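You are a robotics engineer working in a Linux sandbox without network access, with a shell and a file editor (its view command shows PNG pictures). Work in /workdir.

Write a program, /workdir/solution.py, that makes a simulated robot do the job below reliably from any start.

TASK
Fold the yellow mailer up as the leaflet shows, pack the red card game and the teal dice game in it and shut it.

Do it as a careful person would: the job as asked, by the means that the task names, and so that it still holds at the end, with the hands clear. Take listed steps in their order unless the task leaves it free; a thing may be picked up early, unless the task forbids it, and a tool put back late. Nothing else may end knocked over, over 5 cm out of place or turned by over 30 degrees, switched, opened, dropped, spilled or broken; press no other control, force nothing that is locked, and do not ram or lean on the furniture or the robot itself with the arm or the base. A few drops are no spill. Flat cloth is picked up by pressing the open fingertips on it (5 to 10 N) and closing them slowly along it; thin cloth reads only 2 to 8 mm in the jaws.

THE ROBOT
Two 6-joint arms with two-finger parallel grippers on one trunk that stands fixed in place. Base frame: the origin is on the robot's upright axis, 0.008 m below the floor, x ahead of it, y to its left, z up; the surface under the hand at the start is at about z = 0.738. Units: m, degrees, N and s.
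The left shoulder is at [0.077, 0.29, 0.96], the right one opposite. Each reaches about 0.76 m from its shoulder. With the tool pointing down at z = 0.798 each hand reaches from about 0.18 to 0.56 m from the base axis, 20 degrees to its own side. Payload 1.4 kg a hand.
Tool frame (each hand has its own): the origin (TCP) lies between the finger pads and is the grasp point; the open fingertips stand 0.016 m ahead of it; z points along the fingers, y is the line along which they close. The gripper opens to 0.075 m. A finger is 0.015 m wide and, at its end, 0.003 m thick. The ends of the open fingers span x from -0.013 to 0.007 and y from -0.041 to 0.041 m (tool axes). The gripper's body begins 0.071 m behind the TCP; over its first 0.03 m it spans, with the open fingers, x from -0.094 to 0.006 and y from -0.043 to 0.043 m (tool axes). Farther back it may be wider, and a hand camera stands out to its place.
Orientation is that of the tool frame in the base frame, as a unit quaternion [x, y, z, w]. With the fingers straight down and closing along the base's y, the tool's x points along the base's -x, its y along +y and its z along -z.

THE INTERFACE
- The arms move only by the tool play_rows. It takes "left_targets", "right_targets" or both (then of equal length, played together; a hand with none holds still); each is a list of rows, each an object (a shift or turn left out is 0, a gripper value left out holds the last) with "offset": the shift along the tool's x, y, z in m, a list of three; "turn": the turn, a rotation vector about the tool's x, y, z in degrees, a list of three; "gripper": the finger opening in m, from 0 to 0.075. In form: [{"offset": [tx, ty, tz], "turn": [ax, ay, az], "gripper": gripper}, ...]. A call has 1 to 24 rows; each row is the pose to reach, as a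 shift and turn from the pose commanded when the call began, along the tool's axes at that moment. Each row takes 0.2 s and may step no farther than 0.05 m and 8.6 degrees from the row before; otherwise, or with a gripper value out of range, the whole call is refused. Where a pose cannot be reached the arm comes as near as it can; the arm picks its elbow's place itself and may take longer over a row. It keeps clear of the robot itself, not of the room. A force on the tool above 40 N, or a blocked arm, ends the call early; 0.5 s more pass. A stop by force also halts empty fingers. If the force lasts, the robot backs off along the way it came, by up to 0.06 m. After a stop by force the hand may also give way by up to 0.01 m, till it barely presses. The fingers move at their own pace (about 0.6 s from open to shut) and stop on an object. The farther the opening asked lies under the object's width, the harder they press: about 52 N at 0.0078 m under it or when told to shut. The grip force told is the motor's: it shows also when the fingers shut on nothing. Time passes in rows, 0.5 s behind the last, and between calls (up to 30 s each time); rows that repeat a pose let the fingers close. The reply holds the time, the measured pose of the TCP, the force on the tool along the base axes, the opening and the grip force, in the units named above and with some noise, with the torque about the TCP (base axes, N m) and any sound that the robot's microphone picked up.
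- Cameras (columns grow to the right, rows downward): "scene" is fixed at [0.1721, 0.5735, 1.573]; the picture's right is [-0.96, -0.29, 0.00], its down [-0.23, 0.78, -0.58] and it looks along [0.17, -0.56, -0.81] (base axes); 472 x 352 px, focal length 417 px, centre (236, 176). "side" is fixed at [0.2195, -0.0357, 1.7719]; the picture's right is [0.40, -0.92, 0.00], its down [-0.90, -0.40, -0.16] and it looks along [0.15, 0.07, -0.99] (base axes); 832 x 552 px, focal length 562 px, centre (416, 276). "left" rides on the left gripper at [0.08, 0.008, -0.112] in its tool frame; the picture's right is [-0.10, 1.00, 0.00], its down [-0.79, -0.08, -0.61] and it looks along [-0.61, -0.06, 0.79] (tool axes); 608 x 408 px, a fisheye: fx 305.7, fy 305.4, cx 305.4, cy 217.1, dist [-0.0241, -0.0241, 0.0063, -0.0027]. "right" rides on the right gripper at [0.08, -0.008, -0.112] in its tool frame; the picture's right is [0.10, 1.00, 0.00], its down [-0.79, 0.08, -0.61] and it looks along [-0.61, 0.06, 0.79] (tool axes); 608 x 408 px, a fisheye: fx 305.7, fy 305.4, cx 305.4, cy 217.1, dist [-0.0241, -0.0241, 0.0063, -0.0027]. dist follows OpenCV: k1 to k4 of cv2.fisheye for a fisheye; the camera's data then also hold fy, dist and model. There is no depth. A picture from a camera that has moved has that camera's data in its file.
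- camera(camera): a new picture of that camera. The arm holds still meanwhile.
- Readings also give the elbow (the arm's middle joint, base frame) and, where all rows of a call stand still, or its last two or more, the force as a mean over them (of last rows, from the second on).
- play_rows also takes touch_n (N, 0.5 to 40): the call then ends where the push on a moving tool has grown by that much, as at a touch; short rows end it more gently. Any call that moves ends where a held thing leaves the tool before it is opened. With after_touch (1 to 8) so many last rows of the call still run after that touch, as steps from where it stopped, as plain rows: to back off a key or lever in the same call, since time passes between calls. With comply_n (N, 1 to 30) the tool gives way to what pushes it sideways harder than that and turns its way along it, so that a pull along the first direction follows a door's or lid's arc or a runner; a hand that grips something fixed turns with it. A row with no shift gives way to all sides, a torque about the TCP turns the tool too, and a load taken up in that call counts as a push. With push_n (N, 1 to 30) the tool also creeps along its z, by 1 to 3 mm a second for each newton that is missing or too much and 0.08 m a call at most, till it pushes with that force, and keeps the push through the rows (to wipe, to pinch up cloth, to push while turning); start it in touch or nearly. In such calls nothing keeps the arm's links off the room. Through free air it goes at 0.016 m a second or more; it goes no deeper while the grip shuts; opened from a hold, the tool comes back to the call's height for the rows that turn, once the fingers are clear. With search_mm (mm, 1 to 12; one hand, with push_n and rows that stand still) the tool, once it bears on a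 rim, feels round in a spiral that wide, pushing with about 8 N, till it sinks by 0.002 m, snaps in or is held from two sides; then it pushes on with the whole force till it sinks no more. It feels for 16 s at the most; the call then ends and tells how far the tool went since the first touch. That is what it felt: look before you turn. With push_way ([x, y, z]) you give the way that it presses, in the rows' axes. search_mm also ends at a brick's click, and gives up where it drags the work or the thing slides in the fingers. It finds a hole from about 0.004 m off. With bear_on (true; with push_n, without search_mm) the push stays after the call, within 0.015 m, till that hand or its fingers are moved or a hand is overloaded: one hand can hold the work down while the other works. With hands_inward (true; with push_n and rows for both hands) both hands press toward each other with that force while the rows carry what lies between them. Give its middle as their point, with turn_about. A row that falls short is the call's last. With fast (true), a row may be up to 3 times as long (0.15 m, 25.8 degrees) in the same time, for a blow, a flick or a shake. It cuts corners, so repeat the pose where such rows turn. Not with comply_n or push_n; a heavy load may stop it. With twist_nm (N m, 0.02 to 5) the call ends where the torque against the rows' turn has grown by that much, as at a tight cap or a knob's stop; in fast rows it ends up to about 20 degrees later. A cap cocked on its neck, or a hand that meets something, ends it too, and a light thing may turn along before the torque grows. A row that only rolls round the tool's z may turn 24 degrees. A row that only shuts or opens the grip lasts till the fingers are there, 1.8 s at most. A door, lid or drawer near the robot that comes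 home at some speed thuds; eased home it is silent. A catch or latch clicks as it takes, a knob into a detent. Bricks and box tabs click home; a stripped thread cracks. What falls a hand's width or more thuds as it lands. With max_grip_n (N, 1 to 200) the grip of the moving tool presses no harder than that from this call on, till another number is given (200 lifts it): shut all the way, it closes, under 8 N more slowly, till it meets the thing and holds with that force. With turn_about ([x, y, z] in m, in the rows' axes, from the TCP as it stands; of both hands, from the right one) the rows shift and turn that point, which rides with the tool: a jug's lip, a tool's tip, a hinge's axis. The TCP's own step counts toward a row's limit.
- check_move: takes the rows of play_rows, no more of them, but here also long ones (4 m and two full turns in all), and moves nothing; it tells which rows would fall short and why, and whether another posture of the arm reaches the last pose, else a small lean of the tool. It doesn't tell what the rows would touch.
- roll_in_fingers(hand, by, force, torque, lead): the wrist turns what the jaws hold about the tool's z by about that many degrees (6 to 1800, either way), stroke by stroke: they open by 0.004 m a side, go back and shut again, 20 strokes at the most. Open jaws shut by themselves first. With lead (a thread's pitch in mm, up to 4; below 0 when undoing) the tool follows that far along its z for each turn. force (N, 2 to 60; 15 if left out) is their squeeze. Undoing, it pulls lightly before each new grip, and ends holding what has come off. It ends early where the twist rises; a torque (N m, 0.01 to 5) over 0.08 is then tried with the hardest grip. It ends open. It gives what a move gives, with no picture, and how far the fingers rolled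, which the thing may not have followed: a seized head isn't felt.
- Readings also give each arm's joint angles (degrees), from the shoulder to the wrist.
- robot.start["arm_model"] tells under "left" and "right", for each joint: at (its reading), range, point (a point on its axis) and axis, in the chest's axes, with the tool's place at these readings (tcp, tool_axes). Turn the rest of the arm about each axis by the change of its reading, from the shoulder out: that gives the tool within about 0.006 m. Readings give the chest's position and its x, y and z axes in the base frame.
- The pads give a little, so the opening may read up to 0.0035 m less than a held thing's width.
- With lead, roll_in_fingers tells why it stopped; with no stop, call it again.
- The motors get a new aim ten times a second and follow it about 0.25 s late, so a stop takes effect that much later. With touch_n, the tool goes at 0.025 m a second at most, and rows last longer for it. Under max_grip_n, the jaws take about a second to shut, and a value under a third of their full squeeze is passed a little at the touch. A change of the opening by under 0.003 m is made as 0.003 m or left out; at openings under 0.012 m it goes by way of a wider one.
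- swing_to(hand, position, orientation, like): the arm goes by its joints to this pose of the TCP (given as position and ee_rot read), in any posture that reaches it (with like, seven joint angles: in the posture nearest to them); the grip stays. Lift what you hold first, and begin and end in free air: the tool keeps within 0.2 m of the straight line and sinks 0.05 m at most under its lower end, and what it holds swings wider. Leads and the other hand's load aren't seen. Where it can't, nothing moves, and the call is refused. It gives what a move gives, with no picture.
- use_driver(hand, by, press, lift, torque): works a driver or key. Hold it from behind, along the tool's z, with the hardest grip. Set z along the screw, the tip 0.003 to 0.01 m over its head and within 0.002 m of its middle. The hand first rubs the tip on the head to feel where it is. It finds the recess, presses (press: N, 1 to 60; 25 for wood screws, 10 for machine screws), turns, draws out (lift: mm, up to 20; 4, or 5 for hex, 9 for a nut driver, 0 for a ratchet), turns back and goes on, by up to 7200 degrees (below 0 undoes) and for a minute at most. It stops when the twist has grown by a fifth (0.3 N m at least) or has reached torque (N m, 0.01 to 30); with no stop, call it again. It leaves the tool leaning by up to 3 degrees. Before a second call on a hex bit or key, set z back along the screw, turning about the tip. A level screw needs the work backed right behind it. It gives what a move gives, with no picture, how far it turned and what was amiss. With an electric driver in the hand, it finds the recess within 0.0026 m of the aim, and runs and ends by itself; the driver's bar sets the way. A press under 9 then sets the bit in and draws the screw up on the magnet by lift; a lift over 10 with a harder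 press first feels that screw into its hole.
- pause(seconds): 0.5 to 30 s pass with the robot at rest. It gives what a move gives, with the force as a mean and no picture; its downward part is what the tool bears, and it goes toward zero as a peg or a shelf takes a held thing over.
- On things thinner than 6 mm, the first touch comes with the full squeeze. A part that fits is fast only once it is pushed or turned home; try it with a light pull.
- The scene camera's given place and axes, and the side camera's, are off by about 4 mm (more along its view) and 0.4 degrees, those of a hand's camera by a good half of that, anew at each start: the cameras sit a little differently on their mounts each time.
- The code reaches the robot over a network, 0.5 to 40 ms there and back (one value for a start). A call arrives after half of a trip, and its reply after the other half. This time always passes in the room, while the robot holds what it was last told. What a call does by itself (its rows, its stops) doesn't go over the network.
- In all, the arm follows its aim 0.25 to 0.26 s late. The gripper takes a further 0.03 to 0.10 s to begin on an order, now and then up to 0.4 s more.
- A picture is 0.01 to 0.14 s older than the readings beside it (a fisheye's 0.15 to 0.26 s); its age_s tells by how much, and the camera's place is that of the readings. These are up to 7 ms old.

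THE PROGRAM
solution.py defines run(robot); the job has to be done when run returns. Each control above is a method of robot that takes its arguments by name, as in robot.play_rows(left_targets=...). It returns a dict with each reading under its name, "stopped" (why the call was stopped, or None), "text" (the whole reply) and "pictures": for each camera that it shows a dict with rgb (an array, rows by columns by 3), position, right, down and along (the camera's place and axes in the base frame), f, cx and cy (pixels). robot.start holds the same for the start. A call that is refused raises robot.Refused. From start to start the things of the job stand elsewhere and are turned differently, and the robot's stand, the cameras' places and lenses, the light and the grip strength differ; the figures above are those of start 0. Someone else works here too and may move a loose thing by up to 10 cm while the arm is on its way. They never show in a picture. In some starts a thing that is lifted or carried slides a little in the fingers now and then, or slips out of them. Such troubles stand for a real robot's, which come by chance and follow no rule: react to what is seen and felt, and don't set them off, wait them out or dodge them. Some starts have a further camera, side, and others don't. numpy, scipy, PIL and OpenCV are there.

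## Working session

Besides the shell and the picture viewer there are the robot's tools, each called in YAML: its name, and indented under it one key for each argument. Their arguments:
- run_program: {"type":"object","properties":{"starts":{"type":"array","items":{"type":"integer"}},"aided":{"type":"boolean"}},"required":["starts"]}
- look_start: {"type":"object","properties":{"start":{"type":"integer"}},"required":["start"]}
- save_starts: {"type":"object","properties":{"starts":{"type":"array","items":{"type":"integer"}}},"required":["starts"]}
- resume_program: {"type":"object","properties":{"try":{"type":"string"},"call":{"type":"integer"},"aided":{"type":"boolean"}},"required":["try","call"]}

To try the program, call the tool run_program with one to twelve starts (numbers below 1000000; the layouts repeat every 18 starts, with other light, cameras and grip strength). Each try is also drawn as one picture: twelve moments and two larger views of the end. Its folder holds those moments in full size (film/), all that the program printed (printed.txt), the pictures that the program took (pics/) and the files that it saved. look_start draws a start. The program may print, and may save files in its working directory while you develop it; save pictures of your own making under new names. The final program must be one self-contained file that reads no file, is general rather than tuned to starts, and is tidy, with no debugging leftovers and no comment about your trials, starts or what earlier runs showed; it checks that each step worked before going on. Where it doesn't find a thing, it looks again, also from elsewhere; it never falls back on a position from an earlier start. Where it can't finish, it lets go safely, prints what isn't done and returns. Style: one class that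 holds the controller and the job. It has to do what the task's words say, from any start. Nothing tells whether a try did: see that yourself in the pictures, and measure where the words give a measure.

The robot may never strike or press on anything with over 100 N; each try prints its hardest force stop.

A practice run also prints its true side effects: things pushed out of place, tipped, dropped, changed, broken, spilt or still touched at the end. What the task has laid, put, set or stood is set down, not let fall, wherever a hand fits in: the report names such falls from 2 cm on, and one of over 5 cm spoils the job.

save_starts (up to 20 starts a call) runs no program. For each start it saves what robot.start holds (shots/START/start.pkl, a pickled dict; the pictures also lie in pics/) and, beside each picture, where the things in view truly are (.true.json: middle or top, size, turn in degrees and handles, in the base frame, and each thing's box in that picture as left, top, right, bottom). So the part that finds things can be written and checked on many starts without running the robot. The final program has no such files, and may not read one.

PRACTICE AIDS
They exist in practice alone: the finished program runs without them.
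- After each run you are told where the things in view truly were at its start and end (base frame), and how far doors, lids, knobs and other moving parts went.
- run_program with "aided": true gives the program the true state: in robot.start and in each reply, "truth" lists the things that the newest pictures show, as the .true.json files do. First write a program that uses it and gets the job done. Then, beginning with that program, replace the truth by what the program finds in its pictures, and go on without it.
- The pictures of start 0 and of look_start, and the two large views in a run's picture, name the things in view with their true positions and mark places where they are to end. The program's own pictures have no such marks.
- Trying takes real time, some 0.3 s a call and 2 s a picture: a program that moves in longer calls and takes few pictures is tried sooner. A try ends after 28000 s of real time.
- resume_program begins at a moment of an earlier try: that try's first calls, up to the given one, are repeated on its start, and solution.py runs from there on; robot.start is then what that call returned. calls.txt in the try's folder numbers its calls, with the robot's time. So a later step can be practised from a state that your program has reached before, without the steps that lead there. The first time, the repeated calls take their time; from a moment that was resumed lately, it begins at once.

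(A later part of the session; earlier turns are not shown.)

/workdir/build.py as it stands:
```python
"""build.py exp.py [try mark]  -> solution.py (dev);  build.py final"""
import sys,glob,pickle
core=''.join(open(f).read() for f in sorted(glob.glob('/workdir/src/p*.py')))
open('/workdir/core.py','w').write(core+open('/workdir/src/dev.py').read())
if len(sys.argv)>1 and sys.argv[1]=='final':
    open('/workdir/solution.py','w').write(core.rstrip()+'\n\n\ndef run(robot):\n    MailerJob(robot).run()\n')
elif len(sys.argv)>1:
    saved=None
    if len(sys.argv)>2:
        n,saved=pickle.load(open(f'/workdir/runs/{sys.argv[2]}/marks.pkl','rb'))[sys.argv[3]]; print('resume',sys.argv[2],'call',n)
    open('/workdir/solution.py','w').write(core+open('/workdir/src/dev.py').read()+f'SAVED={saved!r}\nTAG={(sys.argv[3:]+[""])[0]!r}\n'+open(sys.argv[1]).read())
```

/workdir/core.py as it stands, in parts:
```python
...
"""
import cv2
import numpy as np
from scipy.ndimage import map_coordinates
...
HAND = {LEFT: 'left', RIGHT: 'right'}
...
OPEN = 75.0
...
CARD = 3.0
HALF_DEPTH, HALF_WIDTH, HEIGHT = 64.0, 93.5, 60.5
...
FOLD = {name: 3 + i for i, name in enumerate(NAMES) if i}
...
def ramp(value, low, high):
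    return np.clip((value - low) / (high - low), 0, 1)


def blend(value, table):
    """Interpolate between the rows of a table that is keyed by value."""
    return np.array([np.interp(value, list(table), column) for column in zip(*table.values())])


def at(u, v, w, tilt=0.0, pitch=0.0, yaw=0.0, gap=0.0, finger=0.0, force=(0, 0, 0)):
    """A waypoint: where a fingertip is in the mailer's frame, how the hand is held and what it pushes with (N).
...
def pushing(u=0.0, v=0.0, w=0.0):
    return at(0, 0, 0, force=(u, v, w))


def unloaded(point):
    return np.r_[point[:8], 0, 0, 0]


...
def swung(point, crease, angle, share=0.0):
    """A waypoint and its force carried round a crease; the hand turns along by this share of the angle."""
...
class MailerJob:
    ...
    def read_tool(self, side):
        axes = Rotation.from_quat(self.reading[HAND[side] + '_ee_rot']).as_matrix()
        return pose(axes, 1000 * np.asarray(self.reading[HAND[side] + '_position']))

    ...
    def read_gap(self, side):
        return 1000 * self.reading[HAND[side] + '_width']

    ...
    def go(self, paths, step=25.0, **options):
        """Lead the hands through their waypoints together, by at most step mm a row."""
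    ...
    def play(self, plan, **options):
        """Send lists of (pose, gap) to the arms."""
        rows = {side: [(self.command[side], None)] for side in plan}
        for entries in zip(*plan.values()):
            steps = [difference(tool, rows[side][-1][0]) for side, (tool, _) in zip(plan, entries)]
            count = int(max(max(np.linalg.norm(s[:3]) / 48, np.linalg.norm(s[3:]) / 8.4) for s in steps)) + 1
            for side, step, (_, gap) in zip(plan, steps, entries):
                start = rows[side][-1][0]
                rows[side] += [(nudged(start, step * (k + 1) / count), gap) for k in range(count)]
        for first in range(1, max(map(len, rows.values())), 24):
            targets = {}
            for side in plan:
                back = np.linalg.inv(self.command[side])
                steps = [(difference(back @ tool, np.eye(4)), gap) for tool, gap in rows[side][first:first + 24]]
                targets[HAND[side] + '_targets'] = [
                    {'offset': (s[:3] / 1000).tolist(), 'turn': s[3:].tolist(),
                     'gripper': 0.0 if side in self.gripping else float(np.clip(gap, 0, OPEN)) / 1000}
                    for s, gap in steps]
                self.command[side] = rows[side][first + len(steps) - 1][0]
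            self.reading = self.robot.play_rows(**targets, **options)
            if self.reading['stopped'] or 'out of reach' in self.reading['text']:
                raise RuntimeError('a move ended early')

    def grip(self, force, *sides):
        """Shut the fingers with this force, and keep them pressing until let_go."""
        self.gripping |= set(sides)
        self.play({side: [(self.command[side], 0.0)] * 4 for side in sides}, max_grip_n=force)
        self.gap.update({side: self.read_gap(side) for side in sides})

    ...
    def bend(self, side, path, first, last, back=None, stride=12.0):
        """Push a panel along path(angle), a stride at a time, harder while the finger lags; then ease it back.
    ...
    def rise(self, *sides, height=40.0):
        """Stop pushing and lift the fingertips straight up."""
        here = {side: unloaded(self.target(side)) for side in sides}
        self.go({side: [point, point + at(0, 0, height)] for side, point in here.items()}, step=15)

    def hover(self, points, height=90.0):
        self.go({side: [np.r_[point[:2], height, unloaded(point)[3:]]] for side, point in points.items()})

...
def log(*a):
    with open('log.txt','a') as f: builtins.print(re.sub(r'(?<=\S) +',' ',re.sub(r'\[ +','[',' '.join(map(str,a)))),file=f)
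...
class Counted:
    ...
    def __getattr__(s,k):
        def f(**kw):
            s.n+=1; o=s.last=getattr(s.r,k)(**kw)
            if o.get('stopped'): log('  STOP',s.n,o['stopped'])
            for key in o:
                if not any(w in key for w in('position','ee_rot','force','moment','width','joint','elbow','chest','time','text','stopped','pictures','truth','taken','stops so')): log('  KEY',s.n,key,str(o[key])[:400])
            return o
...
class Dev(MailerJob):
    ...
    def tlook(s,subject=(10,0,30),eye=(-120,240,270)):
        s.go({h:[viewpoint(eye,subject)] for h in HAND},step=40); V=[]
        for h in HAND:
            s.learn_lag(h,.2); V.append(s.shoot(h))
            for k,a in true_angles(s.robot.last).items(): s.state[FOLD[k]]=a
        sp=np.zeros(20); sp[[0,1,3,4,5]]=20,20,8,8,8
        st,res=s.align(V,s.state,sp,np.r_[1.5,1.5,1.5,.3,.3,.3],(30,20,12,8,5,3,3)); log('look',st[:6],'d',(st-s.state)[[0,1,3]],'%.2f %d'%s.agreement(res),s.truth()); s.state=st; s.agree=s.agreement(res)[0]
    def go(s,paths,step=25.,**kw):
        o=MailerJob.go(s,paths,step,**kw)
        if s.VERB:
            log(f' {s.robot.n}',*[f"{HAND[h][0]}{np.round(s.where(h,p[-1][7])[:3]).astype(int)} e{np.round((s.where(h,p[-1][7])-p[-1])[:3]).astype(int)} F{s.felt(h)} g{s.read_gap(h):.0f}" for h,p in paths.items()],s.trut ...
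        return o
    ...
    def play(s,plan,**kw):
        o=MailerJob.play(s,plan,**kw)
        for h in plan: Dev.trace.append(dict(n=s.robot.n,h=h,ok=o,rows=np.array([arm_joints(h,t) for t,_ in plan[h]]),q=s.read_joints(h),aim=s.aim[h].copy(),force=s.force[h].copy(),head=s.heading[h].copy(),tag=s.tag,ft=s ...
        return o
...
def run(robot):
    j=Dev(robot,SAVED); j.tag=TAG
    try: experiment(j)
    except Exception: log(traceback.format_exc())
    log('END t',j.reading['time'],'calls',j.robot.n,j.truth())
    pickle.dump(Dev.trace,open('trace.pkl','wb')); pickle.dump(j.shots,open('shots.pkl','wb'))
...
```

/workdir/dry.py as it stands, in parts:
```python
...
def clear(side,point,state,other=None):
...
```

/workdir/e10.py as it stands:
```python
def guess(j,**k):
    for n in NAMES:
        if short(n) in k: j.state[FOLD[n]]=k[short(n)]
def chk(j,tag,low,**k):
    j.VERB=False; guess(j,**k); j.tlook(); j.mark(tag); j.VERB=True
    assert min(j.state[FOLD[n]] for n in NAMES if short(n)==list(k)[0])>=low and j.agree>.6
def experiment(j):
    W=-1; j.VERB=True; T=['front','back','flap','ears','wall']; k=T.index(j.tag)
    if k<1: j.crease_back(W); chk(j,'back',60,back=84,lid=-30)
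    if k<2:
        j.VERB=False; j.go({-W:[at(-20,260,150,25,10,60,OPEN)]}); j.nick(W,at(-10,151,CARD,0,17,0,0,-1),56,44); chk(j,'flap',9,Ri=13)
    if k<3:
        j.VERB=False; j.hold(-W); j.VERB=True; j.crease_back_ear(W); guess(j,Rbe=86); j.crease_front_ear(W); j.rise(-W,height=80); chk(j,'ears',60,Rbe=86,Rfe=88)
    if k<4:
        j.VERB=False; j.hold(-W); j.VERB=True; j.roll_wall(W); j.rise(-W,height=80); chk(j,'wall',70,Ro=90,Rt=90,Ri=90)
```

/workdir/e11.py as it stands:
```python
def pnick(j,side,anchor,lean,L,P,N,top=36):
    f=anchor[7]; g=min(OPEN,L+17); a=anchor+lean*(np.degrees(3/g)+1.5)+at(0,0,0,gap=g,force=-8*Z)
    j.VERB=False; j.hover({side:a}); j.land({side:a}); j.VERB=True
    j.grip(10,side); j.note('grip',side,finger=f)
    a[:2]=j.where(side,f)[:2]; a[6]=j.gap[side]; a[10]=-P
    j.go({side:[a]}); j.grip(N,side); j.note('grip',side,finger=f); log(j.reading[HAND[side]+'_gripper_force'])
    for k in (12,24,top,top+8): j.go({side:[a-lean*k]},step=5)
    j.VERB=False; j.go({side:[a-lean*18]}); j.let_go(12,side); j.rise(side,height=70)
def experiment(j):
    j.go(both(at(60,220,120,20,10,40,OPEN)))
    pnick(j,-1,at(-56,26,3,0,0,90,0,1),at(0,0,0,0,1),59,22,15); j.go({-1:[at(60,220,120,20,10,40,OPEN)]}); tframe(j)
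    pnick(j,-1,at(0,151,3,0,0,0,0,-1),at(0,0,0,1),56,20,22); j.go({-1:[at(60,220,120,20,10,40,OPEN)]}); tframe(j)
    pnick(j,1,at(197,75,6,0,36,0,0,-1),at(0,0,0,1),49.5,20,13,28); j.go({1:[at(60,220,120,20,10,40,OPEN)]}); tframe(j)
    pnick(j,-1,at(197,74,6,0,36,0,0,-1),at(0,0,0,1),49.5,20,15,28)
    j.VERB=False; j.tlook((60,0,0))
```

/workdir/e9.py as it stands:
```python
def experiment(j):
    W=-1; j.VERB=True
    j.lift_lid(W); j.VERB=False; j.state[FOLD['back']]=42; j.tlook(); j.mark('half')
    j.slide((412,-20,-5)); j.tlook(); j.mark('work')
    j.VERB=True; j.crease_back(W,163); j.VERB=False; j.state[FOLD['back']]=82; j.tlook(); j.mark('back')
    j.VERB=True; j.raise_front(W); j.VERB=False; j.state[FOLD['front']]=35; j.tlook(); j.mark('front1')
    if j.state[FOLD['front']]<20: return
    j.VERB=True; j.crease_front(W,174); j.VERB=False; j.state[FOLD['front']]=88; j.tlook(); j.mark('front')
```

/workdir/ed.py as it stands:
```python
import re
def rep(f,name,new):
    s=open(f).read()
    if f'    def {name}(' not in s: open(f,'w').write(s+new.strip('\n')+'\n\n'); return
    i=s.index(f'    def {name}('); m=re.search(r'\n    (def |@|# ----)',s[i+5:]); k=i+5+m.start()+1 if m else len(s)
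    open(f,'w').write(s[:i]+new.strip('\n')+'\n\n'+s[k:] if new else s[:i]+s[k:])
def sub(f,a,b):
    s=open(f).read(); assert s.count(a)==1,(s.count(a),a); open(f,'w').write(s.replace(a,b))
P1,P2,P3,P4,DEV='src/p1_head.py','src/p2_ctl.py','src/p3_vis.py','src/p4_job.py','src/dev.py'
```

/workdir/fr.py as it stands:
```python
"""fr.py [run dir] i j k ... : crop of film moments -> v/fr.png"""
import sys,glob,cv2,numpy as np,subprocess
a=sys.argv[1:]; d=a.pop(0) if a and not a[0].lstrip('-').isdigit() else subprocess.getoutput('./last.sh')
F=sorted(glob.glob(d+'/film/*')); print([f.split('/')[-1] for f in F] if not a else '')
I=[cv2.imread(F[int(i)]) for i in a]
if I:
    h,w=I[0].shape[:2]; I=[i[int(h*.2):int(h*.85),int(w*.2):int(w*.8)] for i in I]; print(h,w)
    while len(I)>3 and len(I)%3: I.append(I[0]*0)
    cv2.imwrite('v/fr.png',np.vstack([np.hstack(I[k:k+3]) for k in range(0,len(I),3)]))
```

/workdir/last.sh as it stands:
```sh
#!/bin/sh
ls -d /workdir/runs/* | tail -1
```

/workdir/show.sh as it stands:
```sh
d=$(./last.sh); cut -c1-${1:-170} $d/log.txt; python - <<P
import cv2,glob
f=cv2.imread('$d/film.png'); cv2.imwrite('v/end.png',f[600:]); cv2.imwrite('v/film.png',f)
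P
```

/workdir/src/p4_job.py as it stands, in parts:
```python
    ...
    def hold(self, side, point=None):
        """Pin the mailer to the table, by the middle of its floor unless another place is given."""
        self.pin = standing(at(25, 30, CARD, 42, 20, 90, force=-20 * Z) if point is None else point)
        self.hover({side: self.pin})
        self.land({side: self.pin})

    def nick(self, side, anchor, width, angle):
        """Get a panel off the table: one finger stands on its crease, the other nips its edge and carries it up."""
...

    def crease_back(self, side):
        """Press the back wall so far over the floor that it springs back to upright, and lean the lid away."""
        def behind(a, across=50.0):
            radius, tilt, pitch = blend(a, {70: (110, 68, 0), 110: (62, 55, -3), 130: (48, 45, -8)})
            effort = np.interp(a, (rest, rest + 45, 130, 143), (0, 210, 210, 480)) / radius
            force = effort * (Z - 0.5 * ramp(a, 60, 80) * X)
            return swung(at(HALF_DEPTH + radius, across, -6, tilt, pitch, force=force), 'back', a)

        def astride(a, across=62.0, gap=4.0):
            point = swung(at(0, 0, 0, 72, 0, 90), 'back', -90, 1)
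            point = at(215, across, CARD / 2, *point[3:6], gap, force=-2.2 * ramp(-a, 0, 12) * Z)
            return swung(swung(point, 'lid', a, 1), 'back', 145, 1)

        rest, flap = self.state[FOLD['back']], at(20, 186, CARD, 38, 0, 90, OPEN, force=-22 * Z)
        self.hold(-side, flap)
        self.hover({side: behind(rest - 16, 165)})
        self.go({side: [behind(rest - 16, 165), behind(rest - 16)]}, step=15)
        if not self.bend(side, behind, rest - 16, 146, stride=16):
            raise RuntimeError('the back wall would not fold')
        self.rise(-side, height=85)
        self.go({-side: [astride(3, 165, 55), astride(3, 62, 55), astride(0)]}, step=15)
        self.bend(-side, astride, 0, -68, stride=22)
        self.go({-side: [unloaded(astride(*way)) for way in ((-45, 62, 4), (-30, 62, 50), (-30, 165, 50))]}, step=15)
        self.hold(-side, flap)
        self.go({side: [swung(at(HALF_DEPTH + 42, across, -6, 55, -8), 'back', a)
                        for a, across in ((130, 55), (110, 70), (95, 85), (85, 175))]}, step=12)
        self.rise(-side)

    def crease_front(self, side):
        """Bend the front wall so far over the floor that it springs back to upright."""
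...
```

View /workdir/start0/pics/000_side.png

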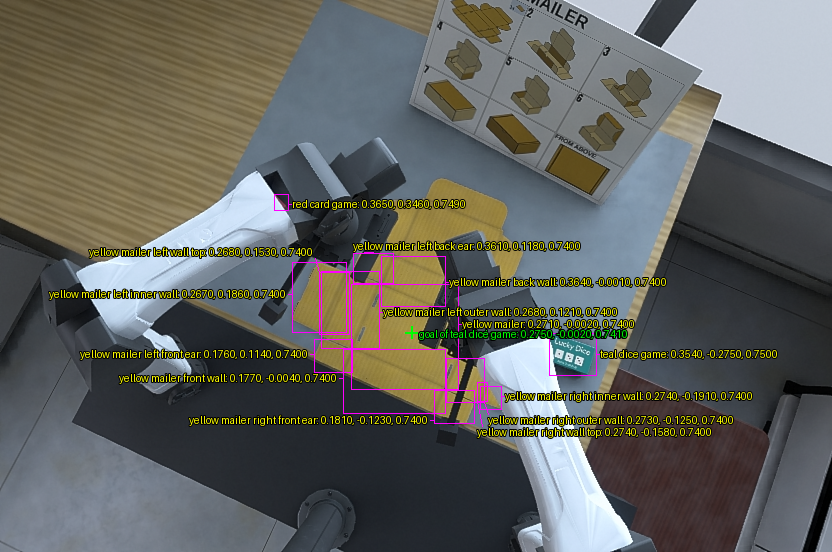

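```bash
cd /workdir && python - <<'E'
from ed import *
rep(P4,'crease_back','''
    def crease_back(self, side):
        """Raise the lid, pinch it and press the back wall far over the floor while the lid leans away."""
        def under(a, across=62.0):
            radius, tilt, gap = blend(a, {45: (110, 68, 50), 90: (86, 57, 14)})
            force = np.interp(a, (rest, rest + 45), (0, 210)) / radius * Z
            return swung(at(HALF_DEPTH + radius, across, -4 * ramp(-a, -90, -45), tilt, 0, a, gap, 1, force), 'back', a)

        def pinched(a, lean=None, gap=CARD, out=0.0):
            lean = np.interp(a, (90, 108, 147), (90, 100, 70)) if lean is None else lean
            ahead, down = blend(a, {90: (3, 2), 115: (3.5, 8), 135: (2.5, 10), 147: (2, 17)})
            point = at(HALF_DEPTH, 62 + out, 87.5 + 0.65 * out, 57, 0, 90, gap)
            point = swung(swung(swung(point, 'back', -90, 1), 'lid', lean - a, 1), 'back', a, 1)
            return point + pushing(-ahead, 0, -down)

        rest = self.state[FOLD['back']]
        self.hold(-side, at(20, 186, CARD, 38, 0, 90, OPEN, force=-22 * Z))
        self.hover({side: under(rest - 16, 165)})
        self.go({side: [under(rest - 16, 165), under(rest - 16)]}, step=15)
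        if not self.bend(side, under, rest - 16, 90, stride=22):
            raise RuntimeError('the back wall would not rise')
        self.go({side: [pinched(90)]})
        self.grip(40, side)
        self.bend(side, pinched, 90, 147, stride=10)
        self.go({side: [unloaded(pinched(a, 70)) for a in (135, 120, 105)]}, step=10)
        self.gripping.clear()
        self.go({side: [unloaded(pinched(90, 70, 55, out)) for out in (0, 95)]}, step=12)
        self.rise(-side)
''')
E
python build.py && python fake.py e10.py 039_start3 front
```

```text
mark back
mark flap
call 213 right card 7 front row 3 ['crease_front_ear', 'stroke', 'bend'] [-53  56  22  47   4  90  35]
call 214 right card 7 front row 3 ['crease_front_ear', 'stroke', 'bend'] [-60  48  22  47   3  90  22]
call 215 right card 3 front row 1 ['crease_front_ear', 'stroke', 'bend'] [-63  46  22  47   3  90  17]
mark ears
call 225 right card 4 table row 9 ['roll_wall'] [ -4 204   3  54   0   0   0]
call 226 right card 8 table row 0 ['roll_wall', 'bend'] [ -4 202  15  54   0   0   0]
mark wall
```

```bash
cd /workdir && python build.py e10.py 039_start3 front
```

```text
resume 039_start3 call 140
```

resume_program:
  try: "039_start3"
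  call: 140
  aided: true

```text
start 3: the program ran to its end; ended at 216 s after 23 calls; force stops 0; side effects: none; picture: runs/042_start3/film.png
truly, at the start (base frame, m): yellow mailer middle [0.369, -0.066, 0.733], turned -104.0 degrees; red card game middle [0.392, 0.307, 0.743], turned 127.0 degrees; yellow mailer inside top [0.372, -0.067, 0.735], turned -104.0 degrees; teal dice game middle [0.482, -0.372, 0.744], turned -94.0 degrees; yellow mailer left front ear middle [0.307, 0.071, 0.733], turned to -0.0 degrees (shut 90.0, open 0.0); yellow mailer right outer wall middle [0.339, -0.186, 0.733], turned to 0.0 degrees (shut 90.0, open 0.0); yellow mailer right wall top middle [0.332, -0.218, 0.733], turned to 0.0 degrees (shut 90.0, open 0.0); yellow mailer left outer wall middle [0.398, 0.053, 0.733], turned to 0.0 degrees (shut 90.0, open 0.0); yellow mailer right back ear middle [0.43, -0.203, 0.733], turned to 0.0 degrees (shut 90.0, open 0.0); yellow mailer left wall top middle [0.405, 0.085, 0.733], turned to 0.0 degrees (shut 90.0, open 0.0); yellow mailer right inner wall middle [0.324, -0.249, 0.733], turned to 0.0 degrees (shut 90.0, open 0.0); yellow mailer left inner wall middle [0.413, 0.117, 0.733], turned to 0.0 degrees (shut 90.0, open 0.0); yellow mailer right front ear middle [0.251, -0.159, 0.733], turned to -0.0 degrees (shut 90.0, open 0.0); yellow mailer front wall middle [0.278, -0.044, 0.733], turned to 0.0 degrees (shut 90.0, open 0.0); yellow mailer back wall middle [0.46, -0.088, 0.733], turned to -0.0 degrees (shut 90.0, open 0.0); yellow mailer left back ear middle [0.486, 0.027, 0.733], turned to 0.0 degrees (shut 90.0, open 0.0)
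truly, at the end (base frame, m): yellow mailer middle [0.396, -0.029, 0.733], turned -101.0 degrees; red card game middle [0.392, 0.307, 0.743], turned 127.0 degrees; yellow mailer inside top [0.4, -0.03, 0.735], turned -101.0 degrees; teal dice game middle [0.482, -0.372, 0.744], turned -94.0 degrees; yellow mailer left front ear middle [0.346, 0.1, 0.761], turned to -18.7 degrees (shut 90.0, open 0.0); yellow mailer right front ear middle [0.301, -0.13, 0.761], turned to -18.7 degrees (shut 90.0, open 0.0); yellow mailer right lid wing middle [0.474, -0.149, 0.851], turned to 19.4 degrees (shut 90.0, open 0.0); yellow mailer left lid wing middle [0.52, 0.053, 0.849], turned to 0.1 degrees (shut 90.0, open 0.0); yellow mailer left outer wall middle [0.419, 0.092, 0.733], turned to -0.2 degrees (shut 90.0, open 0.0); yellow mailer right outer wall middle [0.373, -0.15, 0.733], turned to 0.1 degrees (shut 90.0, open 0.0); yellow mailer left wall top middle [0.426, 0.124, 0.733], turned to 0.0 degrees (shut 90.0, open 0.0); yellow mailer right wall top middle [0.366, -0.182, 0.733], turned to 0.0 degrees (shut 90.0, open 0.0); yellow mailer front wall middle [0.332, -0.017, 0.763], turned to 88.6 degrees (shut 90.0, open 0.0); yellow mailer left inner wall middle [0.432, 0.156, 0.733], turned to 0.4 degrees (shut 90.0, open 0.0); yellow mailer right inner wall middle [0.36, -0.214, 0.733], turned to 0.0 degrees (shut 90.0, open 0.0); yellow mailer right back ear middle [0.447, -0.16, 0.76], turned to -1.1 degrees (shut 90.0, open 0.0)
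truly, parts that move: yellow mailer left front ear turns from 90 (shut) to 0 (open) degrees: -0 at the start, -18.7 to -0 on the way, -18.7 at the end; yellow mailer right outer wall turns from 90 (shut) to 0 (open) degrees: 0 at the start, -0.1 to 0.1 on the way, 0.1 at the end; yellow mailer right wall top turns from 90 (shut) to 0 (open) degrees: 0 at the start, 0 to 0 on the way, 0 at the end; yellow mailer left outer wall turns from 90 (shut) to 0 (open) degrees: 0 at the start, -0.5 to 3.9 on the way, -0.2 at the end; yellow mailer right back ear turns from 90 (shut) to 0 (open) degrees: 0 at the start, -5.1 to 0 on the way, -1.1 at the end; yellow mailer left wall top turns from 90 (shut) to 0 (open) degrees: 0 at the start, -0.2 to 2 on the way, 0 at the end; yellow mailer right inner wall turns from 90 (shut) to 0 (open) degrees: 0 at the start, 0 to 0 on the way, 0 at the end; yellow mailer left inner wall turns from 90 (shut) to 0 (open) degrees: 0 at the start, 0 to 1.6 on the way, 0.4 at the end
```

```bash
cd /workdir && ./show.sh 150
```

```text
 141 l[19 186 91] e[-1 0 1] F[0. 0. -0.4] g75 front=89 back=36 Lfe=-19 Rfe=-19 M[396 -29 733] -11
 142 l[24 186 43] e[4 0 2] F[-0. 0. -0.3] g75 
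 143 l[23 186 15] e[3 0 2] F[-0. -0.1 -0.5] g75 
 145 l[22 187 8] e[2 1 1] F[-0.4 0. -22.2] g75 
 146 r[170 166 92] e[1 1 2] F[0.4 -0.5 -0.4] g50 lid=-0 Lt=-0 Rw=19
 147 r[166 65 27] e[-3 3 -6] F[0.1 0. 0. ] g50 back=43 Lo=4 Lt=2 Li=2 Ro=-0 Rw=23 M[396 -28 749] -11 tilt7
 148 r[161 64 47] e[0 2 -6] F[-0.2 0.3 0.5] g50 back=54 lid=0 Lbe=-1 M[396 -28 748] -11 tilt7
 149 r[151 63 64] e[-1 1 -3] F[-0.4 0.3 0.6] g50 back=63 lid=1 Lbe=-2 M[396 -28 749] -11 tilt7
 150 r[136 61 78] e[-2 -1 -2] F[-0.7 0.3 0.7] g46 back=73 lid=2 Lo=3 Lbe=-3 Rw=25 M[396 -28 748] -11 tilt7
 151 r[110 62 85] e[-6 0 -3] F[-1. 0.4 0.7] g36 back=86 lid=3 Lt=1 Li=1 Lbe=-4 Rw=21 M[396 -29 741] -11 tilt4
 152 r[86 61 89] e[-3 -1 -3] F[-1.5 0.7 0.7] g26 back=96 Lo=1 Lt=0 Li=0 Lbe=-1 Rw=19 M[396 -29 737] -11 tilt2
 153 r[63 61 87] e[-3 -1 -1] F[-1.8 0.6 0.1] g14 back=104 Lo=0 Lt=-0 Ro=0 M[396 -29 733] -11
 154 r[52 63 83] e[-12 1 -4] F[-1.8 -0.1 -1.9] g2 back=103
 156 r[31 67 69] e[-23 5 -18] F[-1.5 1.2 -1.1] g0 back=121
 157 r[33 74 39] e[9 12 -23] F[-3.2 0.5 -5.7] g0 back=139 lid=2 Lbe=-5 Rbe=-5
 158 r[62 63 83] e[4 1 -1] F[-0.4 -0.2 0.4] g0 back=96 lid=1 Lbe=-1 Rbe=-1
 159 r[94 157 144] e[0 0 0] F[-0.3 0.2 0. ] g55 Lo=-0 Lt=0 M[396 -29 734] -11
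 160 l[21 185 45] e[1 -1 -1] F[-0.1 0.7 0.2] g75 M[396 -29 733] -11
look [395.3 -33.5 732.4 -11.3 90.8 75.7] d [0.2 -3.9 -0.1] 0.56 234 front=89 Lo=-0 Lfe=-19 Rfe=-19 Rbe=-1 Rw=19 M[396 -29 733] -11
== MARK back call 163 t 216.4 front=89 Lo=-0 Lfe=-19 Rfe=-19 Rbe=-1 Rw=19 M[396 -29 733] -11
Traceback (most recent call last):
  File "solution.py", line 930, in run
    try: experiment(j)
         ~~~~~~~~~~^^^
  File "solution.py", line 947, in experiment
    if k<1: j.crease_back(W); chk(j,'back',60,back=84,lid=-30)
                              ~~~^^^^^^^^^^^^^^^^^^^^^^^^^^^^^
  File "solution.py", line 944, in chk
    assert min(j.state[FOLD[n]] for n in NAMES if short(n)==list(k)[0])>=low and j.agree>.6
           ^^^^^^^^^^^^^^^^^^^^^^^^^^^^^^^^^^^^^^^^^^^^^^^^^^^^^^^^^^^^^^^^^^^^^^^^^^^^^^^^
AssertionError

END t 216.4 calls 163 front=89 Lo=-0 Lfe=-19 Rfe=-19 Rbe=-1 Rw=19 M[396 -29 733] -11
```

```bash
cd /workdir && python - <<'E'
from ed import *
sub(P4,"{45: (110, 68, 50), 90","{45: (110, 68, 70), 90")
s=open(P4).read().replace("under(rest - 16","under(rest - 8").replace("under, rest - 16","under, rest - 8"); open(P4,'w').write(s)
sub(P4,"""        self.grip(40, side)
        self.bend(side, pinched""","""        self.grip(40, side)
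        if self.read_gap(side) < 0.8:
            raise RuntimeError('the lid was missed')
        self.bend(side, pinched""")
sub(DEV,"g{s.read_gap(h):.0f}\" for h,p in paths.items()]","g{s.read_gap(h):.{1 if s.read_gap(h)<12 else 0}f}\" for h,p in paths.items()]")
E
sed -i 's/if self.read_gap(side) < 0.8:/if self.read_gap(side) < -0.8:/' src/p4_job.py; python build.py e10.py 039_start3 front
```

```text
resume 039_start3 call 140
```

resume_program:
  try: "039_start3"
  call: 140
  aided: true

```text
start 3: the program ran to its end; ended at 256 s after 55 calls; force stops 0; side effects: none; picture: runs/043_start3/film.png
truly, at the start (base frame, m): yellow mailer middle [0.369, -0.066, 0.733], turned -104.0 degrees; red card game middle [0.392, 0.307, 0.743], turned 127.0 degrees; yellow mailer inside top [0.372, -0.067, 0.735], turned -104.0 degrees; teal dice game middle [0.482, -0.372, 0.744], turned -94.0 degrees; yellow mailer left front ear middle [0.307, 0.071, 0.733], turned to -0.0 degrees (shut 90.0, open 0.0); yellow mailer right outer wall middle [0.339, -0.186, 0.733], turned to 0.0 degrees (shut 90.0, open 0.0); yellow mailer right wall top middle [0.332, -0.218, 0.733], turned to 0.0 degrees (shut 90.0, open 0.0); yellow mailer left outer wall middle [0.398, 0.053, 0.733], turned to 0.0 degrees (shut 90.0, open 0.0); yellow mailer right back ear middle [0.43, -0.203, 0.733], turned to 0.0 degrees (shut 90.0, open 0.0); yellow mailer left wall top middle [0.405, 0.085, 0.733], turned to 0.0 degrees (shut 90.0, open 0.0); yellow mailer right inner wall middle [0.324, -0.249, 0.733], turned to 0.0 degrees (shut 90.0, open 0.0); yellow mailer left inner wall middle [0.413, 0.117, 0.733], turned to 0.0 degrees (shut 90.0, open 0.0);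 yellow mailer right front ear middle [0.251, -0.159, 0.733], turned to -0.0 degrees (shut 90.0, open 0.0); yellow mailer front wall middle [0.278, -0.044, 0.733], turned to 0.0 degrees (shut 90.0, open 0.0); yellow mailer back wall middle [0.46, -0.088, 0.733], turned to -0.0 degrees (shut 90.0, open 0.0); yellow mailer left back ear middle [0.486, 0.027, 0.733], turned to 0.0 degrees (shut 90.0, open 0.0)
truly, at the end (base frame, m): yellow mailer middle [0.397, -0.032, 0.733], turned -101.0 degrees; red card game middle [0.392, 0.307, 0.743], turned 127.0 degrees; yellow mailer inside top [0.401, -0.032, 0.735], turned -101.0 degrees; teal dice game middle [0.482, -0.372, 0.744], turned -94.0 degrees; yellow mailer left front ear middle [0.346, 0.097, 0.761], turned to -18.7 degrees (shut 90.0, open 0.0); yellow mailer right front ear middle [0.303, -0.133, 0.761], turned to -18.7 degrees (shut 90.0, open 0.0); yellow mailer left outer wall middle [0.42, 0.089, 0.733], turned to 0.0 degrees (shut 90.0, open 0.0); yellow mailer left wall top middle [0.426, 0.122, 0.733], turned to -0.2 degrees (shut 90.0, open 0.0); yellow mailer right outer wall middle [0.374, -0.153, 0.733], turned to -0.0 degrees (shut 90.0, open 0.0); yellow mailer front wall middle [0.333, -0.02, 0.763], turned to 88.5 degrees (shut 90.0, open 0.0); yellow mailer right wall top middle [0.368, -0.185, 0.733], turned to -0.1 degrees (shut 90.0, open 0.0); yellow mailer left inner wall middle [0.432, 0.153, 0.733], turned to 0.2 degrees (shut 90.0, open 0.0); yellow mailer right inner wall middle [0.363, -0.217, 0.733], turned to 0.1 degrees (shut 90.0, open 0.0); yellow mailer right lid wing middle [0.506, -0.157, 0.83], turned to 12.6 degrees (shut 90.0, open 0.0); yellow mailer left back ear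 middle [0.495, 0.07, 0.759], turned to -12.9 degrees (shut 90.0, open 0.0); yellow mailer left lid wing middle [0.547, 0.046, 0.827], turned to 0.1 degrees (shut 90.0, open 0.0)
truly, parts that move: yellow mailer left front ear turns from 90 (shut) to 0 (open) degrees: -0 at the start, -18.7 to -0 on the way, -18.7 at the end; yellow mailer right outer wall turns from 90 (shut) to 0 (open) degrees: 0 at the start, -2.5 to 0.1 on the way, -0 at the end; yellow mailer right wall top turns from 90 (shut) to 0 (open) degrees: 0 at the start, -0.2 to 0 on the way, -0.1 at the end; yellow mailer left outer wall turns from 90 (shut) to 0 (open) degrees: 0 at the start, 0 to 2 on the way, 0 at the end; yellow mailer right back ear turns from 90 (shut) to 0 (open) degrees: 0 at the start, -29.9 to 0 on the way, -12.9 at the end; yellow mailer left wall top turns from 90 (shut) to 0 (open) degrees: 0 at the start, -0.2 to 0 on the way, -0.2 at the end; yellow mailer right inner wall turns from 90 (shut) to 0 (open) degrees: 0 at the start, 0 to 0.2 on the way, 0.1 at the end; yellow mailer left inner wall turns from 90 (shut) to 0 (open) degrees: 0 at the start, 0 to 0.2 on the way, 0.2 at the end
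```

```bash
cd /workdir && ./show.sh 150 | tail -n +6
```

```text
 147 r[163 65 45] e[-1 3 -2] F[0.1 -0.5 -0.3] g72 back=35 Rw=20
 148 r[152 63 60] e[-1 1 -6] F[0.1 0.1 0.4] g72 back=38 Rw=19
 149 r[138 63 76] e[-3 1 -2] F[-0.7 0.2 0.4] g66 back=48 lid=0 Lo=1 Rw=18 M[396 -29 735] -11 tilt1
 150 r[121 65 89] e[2 3 2] F[-0.4 -1.7 -0.3] g52 back=58 lid=1 Lo=2 Rw=17 M[396 -29 736] -11 tilt2
 151 r[104 68 96] e[5 6 4] F[-1.3 -2.8 -1.8] g38 back=67 lid=2 Lbe=-0 Rw=14 M[396 -29 737] -11 tilt2
 152 r[88 72 98] e[7 10 7] F[-1.8 -5. -4.1] g26 back=76 lid=3 Lbe=-1 Rw=11
 153 r[75 74 98] e[8 12 10] F[-1.9 -7.1 -7.2] g15 back=84 lid=2 Rw=7
 154 r[73 74 98] e[8 12 11] F[-2.5 -7.6 -8.1] g15 back=86 lid=1 M[396 -29 736] -11 tilt2
 155 r[72 74 98] e[7 12 10] F[-3.4 -7.6 -8.3] g15 
 156 r[71 75 97] e[5 13 9] F[-4.1 -8. -8.7] g15 back=88 lid=-1
 157 r[69 76 96] e[3 14 8] F[-4.6 -8.2 -8.9] g15 back=90 lid=-3 Lo=1 M[396 -29 736] -11 tilt1
 158 r[69 76 95] e[3 14 8] F[-4.6 -8.2 -8.8] g15 
 159 r[69 76 95] e[3 14 8] F[-4.6 -8.2 -8.8] g15 
 160 r[69 76 95] e[3 14 8] F[-4.6 -8.1 -8.8] g15 
 161 r[69 76 95] e[3 14 8] F[-4.6 -8.1 -8.8] g15 
 162 r[69 76 95] e[3 14 8] F[-4.5 -8.2 -8.9] g15 
 163 r[69 76 95] e[3 14 8] F[-4.5 -8.2 -8.8] g15 
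 164 r[74 76 96] e[10 14 8] F[-1.3 -6.8 -8.4] g3.2 back=82 lid=7 Lo=2 Rw=5 M[396 -29 736] -11 tilt2
 166 r[64 76 96] e[10 14 9] F[-0.8 -7.7 -11.6] g2.5 back=89 lid=5 Lo=1 Rw=4 M[396 -29 735] -11 tilt1
 167 r[62 76 95] e[8 14 8] F[-1.6 -7.7 -11.8] g2.5 back=91 lid=3
 168 r[52 76 95] e[0 14 8] F[-1.7 -9.5 -13.9] g2.5 back=101 lid=-7
 169 r[43 76 92] e[-1 14 7] F[-1.1 -11. -17.5] g2.5 back=108 lid=-11 Rw=3
 170 r[22 77 76] e[-13 15 -5] F[-3. -6.5 -15.7] g2.5 back=138 lid=-50 Lbe=-4 Ro=-2 Rbe=-3 Rw=2
 171 r[28 78 67] e[3 16 4] F[-4.1 -8. -20.1] g2.5 back=143 lid=-72 Lo=0 Lbe=-13 Ro=0 Rbe=-13 Rw=3 M[396 -29 733] -11
 172 r[28 78 64] e[5 16 5] F[-4. -8.6 -24.7] g2.5 back=146 lid=-79 Lbe=-20 Rbe=-20 Rw=4
 173 r[25 78 61] e[2 16 3] F[-4.2 -8. -24.8] g2.5 back=148 lid=-81 Lbe=-25 Rbe=-25
 174 r[24 79 60] e[1 17 1] F[-4.5 -7.7 -24.3] g2.5 back=150 lid=-82 Lbe=-30 Rbe=-30
 175 r[53 76 90] e[-4 14 6] F[1.6 -6.7 -4.9] g2.5 back=112 lid=-46 Lo=2 Lbe=-13 Rbe=-13 Rw=3 M[396 -29 736] -11 tilt2
 176 r[95 157 144] e[1 0 0] F[0.3 -0.2 -0.4] g55 lid=-38 Lo=0 Rw=13 M[396 -29 733] -11
 177 l[21 185 47] e[1 -1 0] F[-0. 0.8 -0.2] g75 
look [396.6 -30.2 732.4 -11. 90.6 70.4] d [1.5 -0.5 0.2] 0.77 344 front=89 Lt=-0 Lfe=-19 Lbe=-13 Rfe=-19 Rw=13 M[396 -29 733] -11
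== MARK back call 180 t 228.4 front=89 Lt=-0 Lfe=-19 Lbe=-13 Rfe=-19 Rw=13 M[396 -29 733] -11
look [397.7 -33.2 732.4 -10.8 90.5 68.6] d [1.1 -3. 0.1] 0.76 338 front=89 Lt=-0 Lfe=-19 Lbe=-13 Rt=-0 Rfe=-19 Rw=13 M[397 -32 733] -11
== MARK flap call 195 t 255.9 front=89 Lt=-0 Lfe=-19 Lbe=-13 Rt=-0 Rfe=-19 Rw=13 M[397 -32 733] -11
Traceback (most recent call last):
  File "solution.py", line 932, in run
    try: experiment(j)
         ~~~~~~~~~~^^^
  File "solution.py", line 951, in experiment
    j.VERB=False; j.go({-W:[at(-20,260,150,25,10,60,OPEN)]}); j.nick(W,at(-10,151,CARD,0,17,0,0,-1),56,44); chk(j,'flap',9,Ri=13)
                                                                                                            ~~~^^^^^^^^^^^^^^^^^^
  File "solution.py", line 946, in chk
    assert min(j.state[FOLD[n]] for n in NAMES if short(n)==list(k)[0])>=low and j.agree>.6
           ^^^^^^^^^^^^^^^^^^^^^^^^^^^^^^^^^^^^^^^^^^^^^^^^^^^^^^^^^^^^^^^^^^^^^^^^^^^^^^^^
AssertionError

END t 255.9 calls 195 front=89 Lt=-0 Lfe=-19 Lbe=-13 Rt=-0 Rfe=-19 Rw=13 M[397 -32 733] -11
```

```bash
cd /workdir && python - <<'E'
from ed import *
sub(P4,"def under(a, across=62.0)","def under(a, across=80.0)")
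sub(P4,"{45: (110, 68, 70), 90: (86, 57, 14)}","{45: (112, 68, 70), 90: (100, 60, 14)}")
sub(P4,"(90, 108, 147), (90, 100, 70))","(90, 108, 147), (90, 100, 84))")
sub(P4,"62 + out, 87.5 + 0.65 * out, 57,","80 + out, 101.5 + 0.58 * out, 60,")
sub(P4,"unloaded(pinched(a, 70)) for a in (135, 120, 105)","unloaded(pinched(a, 82)) for a in (135, 120, 108)")
sub(P4,"pinched(90, 70, 55, out)","pinched(92, 72, 55, out)")
sub(P4,"< -0.8:","< 1.2:")
s=open('e10.py').read().replace("j.nick(W,at(-10,151","j.VERB=True; j.nick(W,at(-10,151"); open('e10.py','w').write(s)
sub(DEV,"sp[[0,1,3,4,5]]=20,20,8,8,8","sp[[0,1,3,4,5,6]]=20,20,8,8,8,8"); sub(DEV,"log('look',st[:6]","log('look',st[:7]")
E
grep -n -i "nick\|inner" e11.py e9.py | head; cat runs/038*/log.txt | cut -c1-140 | grep -A12 -i "ri=\|li=" | head -40; python fr.py; python build.py e10.py 039_start3 front
```

```text
e11.py:1:def pnick(j,side,anchor,lean,L,P,N,top=36):
e11.py:11:    pnick(j,-1,at(-56,26,3,0,0,90,0,1),at(0,0,0,0,1),59,22,15); j.go({-1:[at(60,220,120,20,10,40,OPEN)]}); tframe(j)
e11.py:12:    pnick(j,-1,at(0,151,3,0,0,0,0,-1),at(0,0,0,1),56,20,22); j.go({-1:[at(60,220,120,20,10,40,OPEN)]}); tframe(j)
e11.py:13:    pnick(j,1,at(197,75,6,0,36,0,0,-1),at(0,0,0,1),49.5,20,13,28); j.go({1:[at(60,220,120,20,10,40,OPEN)]}); tframe(j)
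e11.py:14:    pnick(j,-1,at(197,74,6,0,36,0,0,-1),at(0,0,0,1),49.5,20,15,28)
 61 r[2 168 5] e[0 5 2] F[-0.2 -0.3 -21.4] g50 Ri=11
 62 r[1 168 7] e[0 5 4] F[-0.1 -0.1 -21.4] g50 Rt=0 Ri=23
 63 r[1 167 8] e[-1 4 5] F[-0.3 0.3 -21.5] g50 Ri=35
 64 r[0 166 10] e[-1 4 7] F[-0.5 0.7 -21.4] g50 Ri=43
  KEY 66 right hand out of reach, approached as far as the arm can row 1 (row 1: the arm can't take that pose from this posture; short by 0.
grip l[198.1 87.7 11.2] e[1.1 2.6 5.9] g46.1 Rt=-1 Ri=13 M[382 -49 733] -13
 75 l[197 87 9] e[-1 0 3] F[-0.7 -0.3 -19.5] g46 
grip l[196.5 88.2 6.6] e[-1.6 0.1 0.6] g45.4 Rt=-1 Ri=13 M[382 -49 733] -13
12.6
 77 l[195 85 7] e[-3 -3 1] F[-1. 1.1 -19. ] g45 Lw=9
 78 l[196 86 9] e[-2 -2 3] F[-0.6 0.5 -19.6] g45 Lw=22
 79 l[197 84 13] e[-2 -3 7] F[0. 0.7 -20.6] g45 Lw=27
 80 l[195 83 10] e[-3 -4 4] F[1.8 0.9 -26.3] g45 Lw=35
grip r[209.3 85.6 7. ] e[12.3 3.5 1.6] g50.4 Lw=10 Rt=-1 M[382 -51 733] -13
  STOP 93 stopped in row 4 (right hand): the force on the tool passed its limit at 40 N (the readings are from after the stop); the commande
 93 r[208 88 7] e[-1 2 1] F[3.8 -0.6 -5.2] g49 Rw=1 M[383 -51 733] -13
grip r[211. 115.4 8.2] e[2.8 3.3 2.6] g0.0 Rt=-1 Ri=13 M[384 -47 733] -9
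25.1
 95 r[208 114 9] e[-2 28 3] F[0.7 -0.4 -21. ] g0 Rw=-0 M[381 -45 733] -10
 96 r[207 114 9] e[-3 28 3] F[-0.8 -0.3 -19.2] g0 
 97 r[207 114 10] e[-3 28 4] F[-1.3 -0.3 -18.6] g0 
 98 r[207 112 11] e[-2 26 5] F[-2.2 -0.5 -16.6] g0 
look [377.7 -46.1 732.4 -9.7] d [-4.3 2.9 3.3] 0.90 439 front=13 Rt=-1 Ri=13 M[380 -43 733] -10
END t 159.4 calls 104 front=13 Rt=-1 Ri=13 M[380 -43 733] -10
['00_179s.png', '01_191s.png', '02_191s.png', '03_202s.png', '04_212s.png', '05_212s.png', '06_224s.png', '07_224s.png', '08_237s.png', '09_250s.png', '10_250s.png', '11_256s.png']
resume 039_start3 call 140
```

resume_program:
  try: "039_start3"
  call: 140
  aided: true

```text
start 3: the program ran to its end; ended at 202 s after 14 calls; force stops 0; side effects: mailer lid is still touched; mailer right dust is still touched; mailer left inner is still touched; picture: runs/044_start3/film.png
truly, at the start (base frame, m): yellow mailer middle [0.369, -0.066, 0.733], turned -104.0 degrees; red card game middle [0.392, 0.307, 0.743], turned 127.0 degrees; yellow mailer inside top [0.372, -0.067, 0.735], turned -104.0 degrees; teal dice game middle [0.482, -0.372, 0.744], turned -94.0 degrees; yellow mailer left front ear middle [0.307, 0.071, 0.733], turned to -0.0 degrees (shut 90.0, open 0.0); yellow mailer right outer wall middle [0.339, -0.186, 0.733], turned to 0.0 degrees (shut 90.0, open 0.0); yellow mailer right wall top middle [0.332, -0.218, 0.733], turned to 0.0 degrees (shut 90.0, open 0.0); yellow mailer left outer wall middle [0.398, 0.053, 0.733], turned to 0.0 degrees (shut 90.0, open 0.0); yellow mailer right back ear middle [0.43, -0.203, 0.733], turned to 0.0 degrees (shut 90.0, open 0.0); yellow mailer left wall top middle [0.405, 0.085, 0.733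], turned to 0.0 degrees (shut 90.0, open 0.0); yellow mailer right inner wall middle [0.324, -0.249, 0.733], turned to 0.0 degrees (shut 90.0, open 0.0); yellow mailer left inner wall middle [0.413, 0.117, 0.733], turned to 0.0 degrees (shut 90.0, open 0.0); yellow mailer right front ear middle [0.251, -0.159, 0.733], turned to -0.0 degrees (shut 90.0, open 0.0); yellow mailer front wall middle [0.278, -0.044, 0.733], turned to 0.0 degrees (shut 90.0, open 0.0); yellow mailer back wall middle [0.46, -0.088, 0.733], turned to -0.0 degrees (shut 90.0, open 0.0); yellow mailer left back ear middle [0.486, 0.027, 0.733], turned to 0.0 degrees (shut 90.0, open 0.0)
truly, at the end (base frame, m): yellow mailer middle [0.387, -0.027, 0.734], turned -103.0 degrees; red card game middle [0.392, 0.307, 0.743], turned 127.0 degrees; yellow mailer inside top [0.391, -0.027, 0.735], turned -103.0 degrees; teal dice game middle [0.482, -0.372, 0.744], turned -94.0 degrees; yellow mailer right lid wing middle [0.439, -0.145, 0.856], turned to 1.9 degrees (shut 90.0, open 0.0); yellow mailer left inner wall middle [0.429, 0.157, 0.734], turned to 0.1 degrees (shut 90.0, open 0.0); yellow mailer left wall top middle [0.422, 0.125, 0.734], turned to -0.2 degrees (shut 90.0, open 0.0); yellow mailer left outer wall middle [0.415, 0.093, 0.734], turned to -0.0 degrees (shut 90.0, open 0.0); yellow mailer right back ear middle [0.428, -0.157, 0.762], turned to 0.0 degrees (shut 90.0, open 0.0); yellow mailer left back ear middle [0.481, 0.074, 0.762], turned to 0.1 degrees (shut 90.0, open 0.0); yellow mailer lid middle [0.462, -0.044, 0.855], turned to 6.4 degrees (shut 90.0, open 0.0); yellow mailer back wall middle [0.455, -0.042, 0.763], turned to 80.3 degrees (shut 90.0, open 0.0);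 yellow mailer left front ear middle [0.341, 0.104, 0.761], turned to -18.7 degrees (shut 90.0, open 0.0); yellow mailer right outer wall middle [0.36, -0.147, 0.734], turned to 0.0 degrees (shut 90.0, open 0.0); yellow mailer tuck flap middle [0.467, -0.045, 0.943], turned to 0.0 degrees (shut 90.0, open 0.0); yellow mailer right wall top middle [0.353, -0.179, 0.734], turned to -0.0 degrees (shut 90.0, open 0.0)
truly, parts that move: yellow mailer left front ear turns from 90 (shut) to 0 (open) degrees: -0 at the start, -18.7 to -0 on the way, -18.7 at the end; yellow mailer right outer wall turns from 90 (shut) to 0 (open) degrees: 0 at the start, 0 to 0.1 on the way, 0 at the end; yellow mailer right wall top turns from 90 (shut) to 0 (open) degrees: 0 at the start, 0 to 0 on the way, -0 at the end; yellow mailer left outer wall turns from 90 (shut) to 0 (open) degrees: 0 at the start, 0 to 0.1 on the way, -0 at the end; yellow mailer right back ear turns from 90 (shut) to 0 (open) degrees: 0 at the start, 0 to 0 on the way, 0 at the end; yellow mailer left wall top turns from 90 (shut) to 0 (open) degrees: 0 at the start, -0.2 to 0 on the way, -0.2 at the end; yellow mailer right inner wall turns from 90 (shut) to 0 (open) degrees: 0 at the start, 0 to 0 on the way, -0 at the end; yellow mailer left inner wall turns from 90 (shut) to 0 (open) degrees: 0 at the start, 0 to 0.3 on the way, 0.1 at the end
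```

```bash
cd /workdir && ./show.sh 150 | tail -n +11 | grep -v "^ *File\|^ *~\|^ *try\|^ *j\.\|^ *assert"
```

```text
 152 r[72 81 100] e[-4 1 -3] F[-1.5 0.3 0.3] g21 back=86 lid=3 M[396 -29 733] -11
 153 r[65 80 101] e[-1 0 -1] F[-1.7 0.5 0.1] g14 back=89 Rw=15
  STOP 154 stopped in row 1 (right hand): the held thing left the tool; the commanded pose is now the measured one
Traceback (most recent call last):
RuntimeError: a move ended early

END t 201.6 calls 154 back=80 lid=5 Lt=-0 Lfe=-19 Rw=4 M[388 -27 734] -13
```

```bash
cd /workdir && ls runs/044_start3; tail -3 runs/044_start3/calls.txt | cut -c1-600; grep -h -B1 -A2 STOP runs/03[3-7]*/log.txt runs/04[01]*/log.txt | cut -c1-260 | head -30; sed -n 1,10p e11.py | cut -c1-250
```

```text
calls.txt
film
film.png
log.txt
pics
printed.txt
shots.pkl
solution.py
trace.pkl
152 198.6 s play_rows
153 199.7 s play_rows
154 201.6 s play_rows
 224 r[0 219 11] e[4 18 -8] F[1.2 -10.4 -0.8] g0 Rt=1 Ri=11 M[419 -10 733] -11
  STOP 225 stopped in row 21 (left hand): the force on the tool passed its limit at 40 N (the readings are from after the stop); the commanded pose is now the measured one
 225 r[-4 211 7] e[0 120 -12] F[-0. 0.1 0.1] g18 Rt=-1 Ri=6 M[426 12 733] -14
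 226 r[-39 86 96] e[1 -4 6] F[0.7 1.6 -0.4] g30 back=88 lid=0 Rt=1 Ri=9 Rw=60 M[465 105 733] -22
def pnick(j,side,anchor,lean,L,P,N,top=36):
    f=anchor[7]; g=min(OPEN,L+17); a=anchor+lean*(np.degrees(3/g)+1.5)+at(0,0,0,gap=g,force=-8*Z)
    j.VERB=False; j.hover({side:a}); j.land({side:a}); j.VERB=True
    j.grip(10,side); j.note('grip',side,finger=f)
    a[:2]=j.where(side,f)[:2]; a[6]=j.gap[side]; a[10]=-P
    j.go({side:[a]}); j.grip(N,side); j.note('grip',side,finger=f); log(j.reading[HAND[side]+'_gripper_force'])
    for k in (12,24,top,top+8): j.go({side:[a-lean*k]},step=5)
    j.VERB=False; j.go({side:[a-lean*18]}); j.let_go(12,side); j.rise(side,height=70)
def experiment(j):
    j.go(both(at(60,220,120,20,10,40,OPEN)))
```

```bash
cd /workdir && python - <<'E'
from ed import *
sub(P2,"""            if self.reading['stopped'] or 'out of reach' in self.reading['text']:
                raise RuntimeError('a move ended early')
""","""            stopped = self.reading['stopped']
            if stopped:
                idle = {side: [(self.command[side], self.gap[side])] for side in HAND if side not in plan}
                self.command = {side: self.read_tool(side) for side in HAND}
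                if 'left the tool' in stopped:
                    self.play(idle)
                    row = first + int(re.search(r'row (\\d+)', stopped + ' row 1')[1]) - 1
                    return self.play({side: rows[side][row:] for side in plan}, **options)
            if stopped or 'out of reach' in self.reading['text']:
                raise RuntimeError('a move ended early')
""")
sub(P2,"max(map(len, rows.values())), 24)","max(map(len, rows.values()), default=0), 24)")
sub(P2,'"""Send lists of (pose, gap) to the arms."""','"""Send lists of (pose, gap) to the arms. A stop because card has slid out of the jaws is passed over."""')
sub(P1,"import cv2\n","import re\n\nimport cv2\n")
sub(DEV,"log('  STOP',s.n,o['stopped'])","log('  STOP',s.n,o['stopped'][11:70],o['left_ft_force'],o['right_ft_force'])")
sub(DEV,"except Exception: log(traceback.format_exc())","except Exception as e: log('EXC',repr(e),[f'{f.name}:{f.lineno}' for f in traceback.extract_tb(e.__traceback__)][1:])")
E
python build.py e10.py 039_start3 front
```

```text
resume 039_start3 call 140
```

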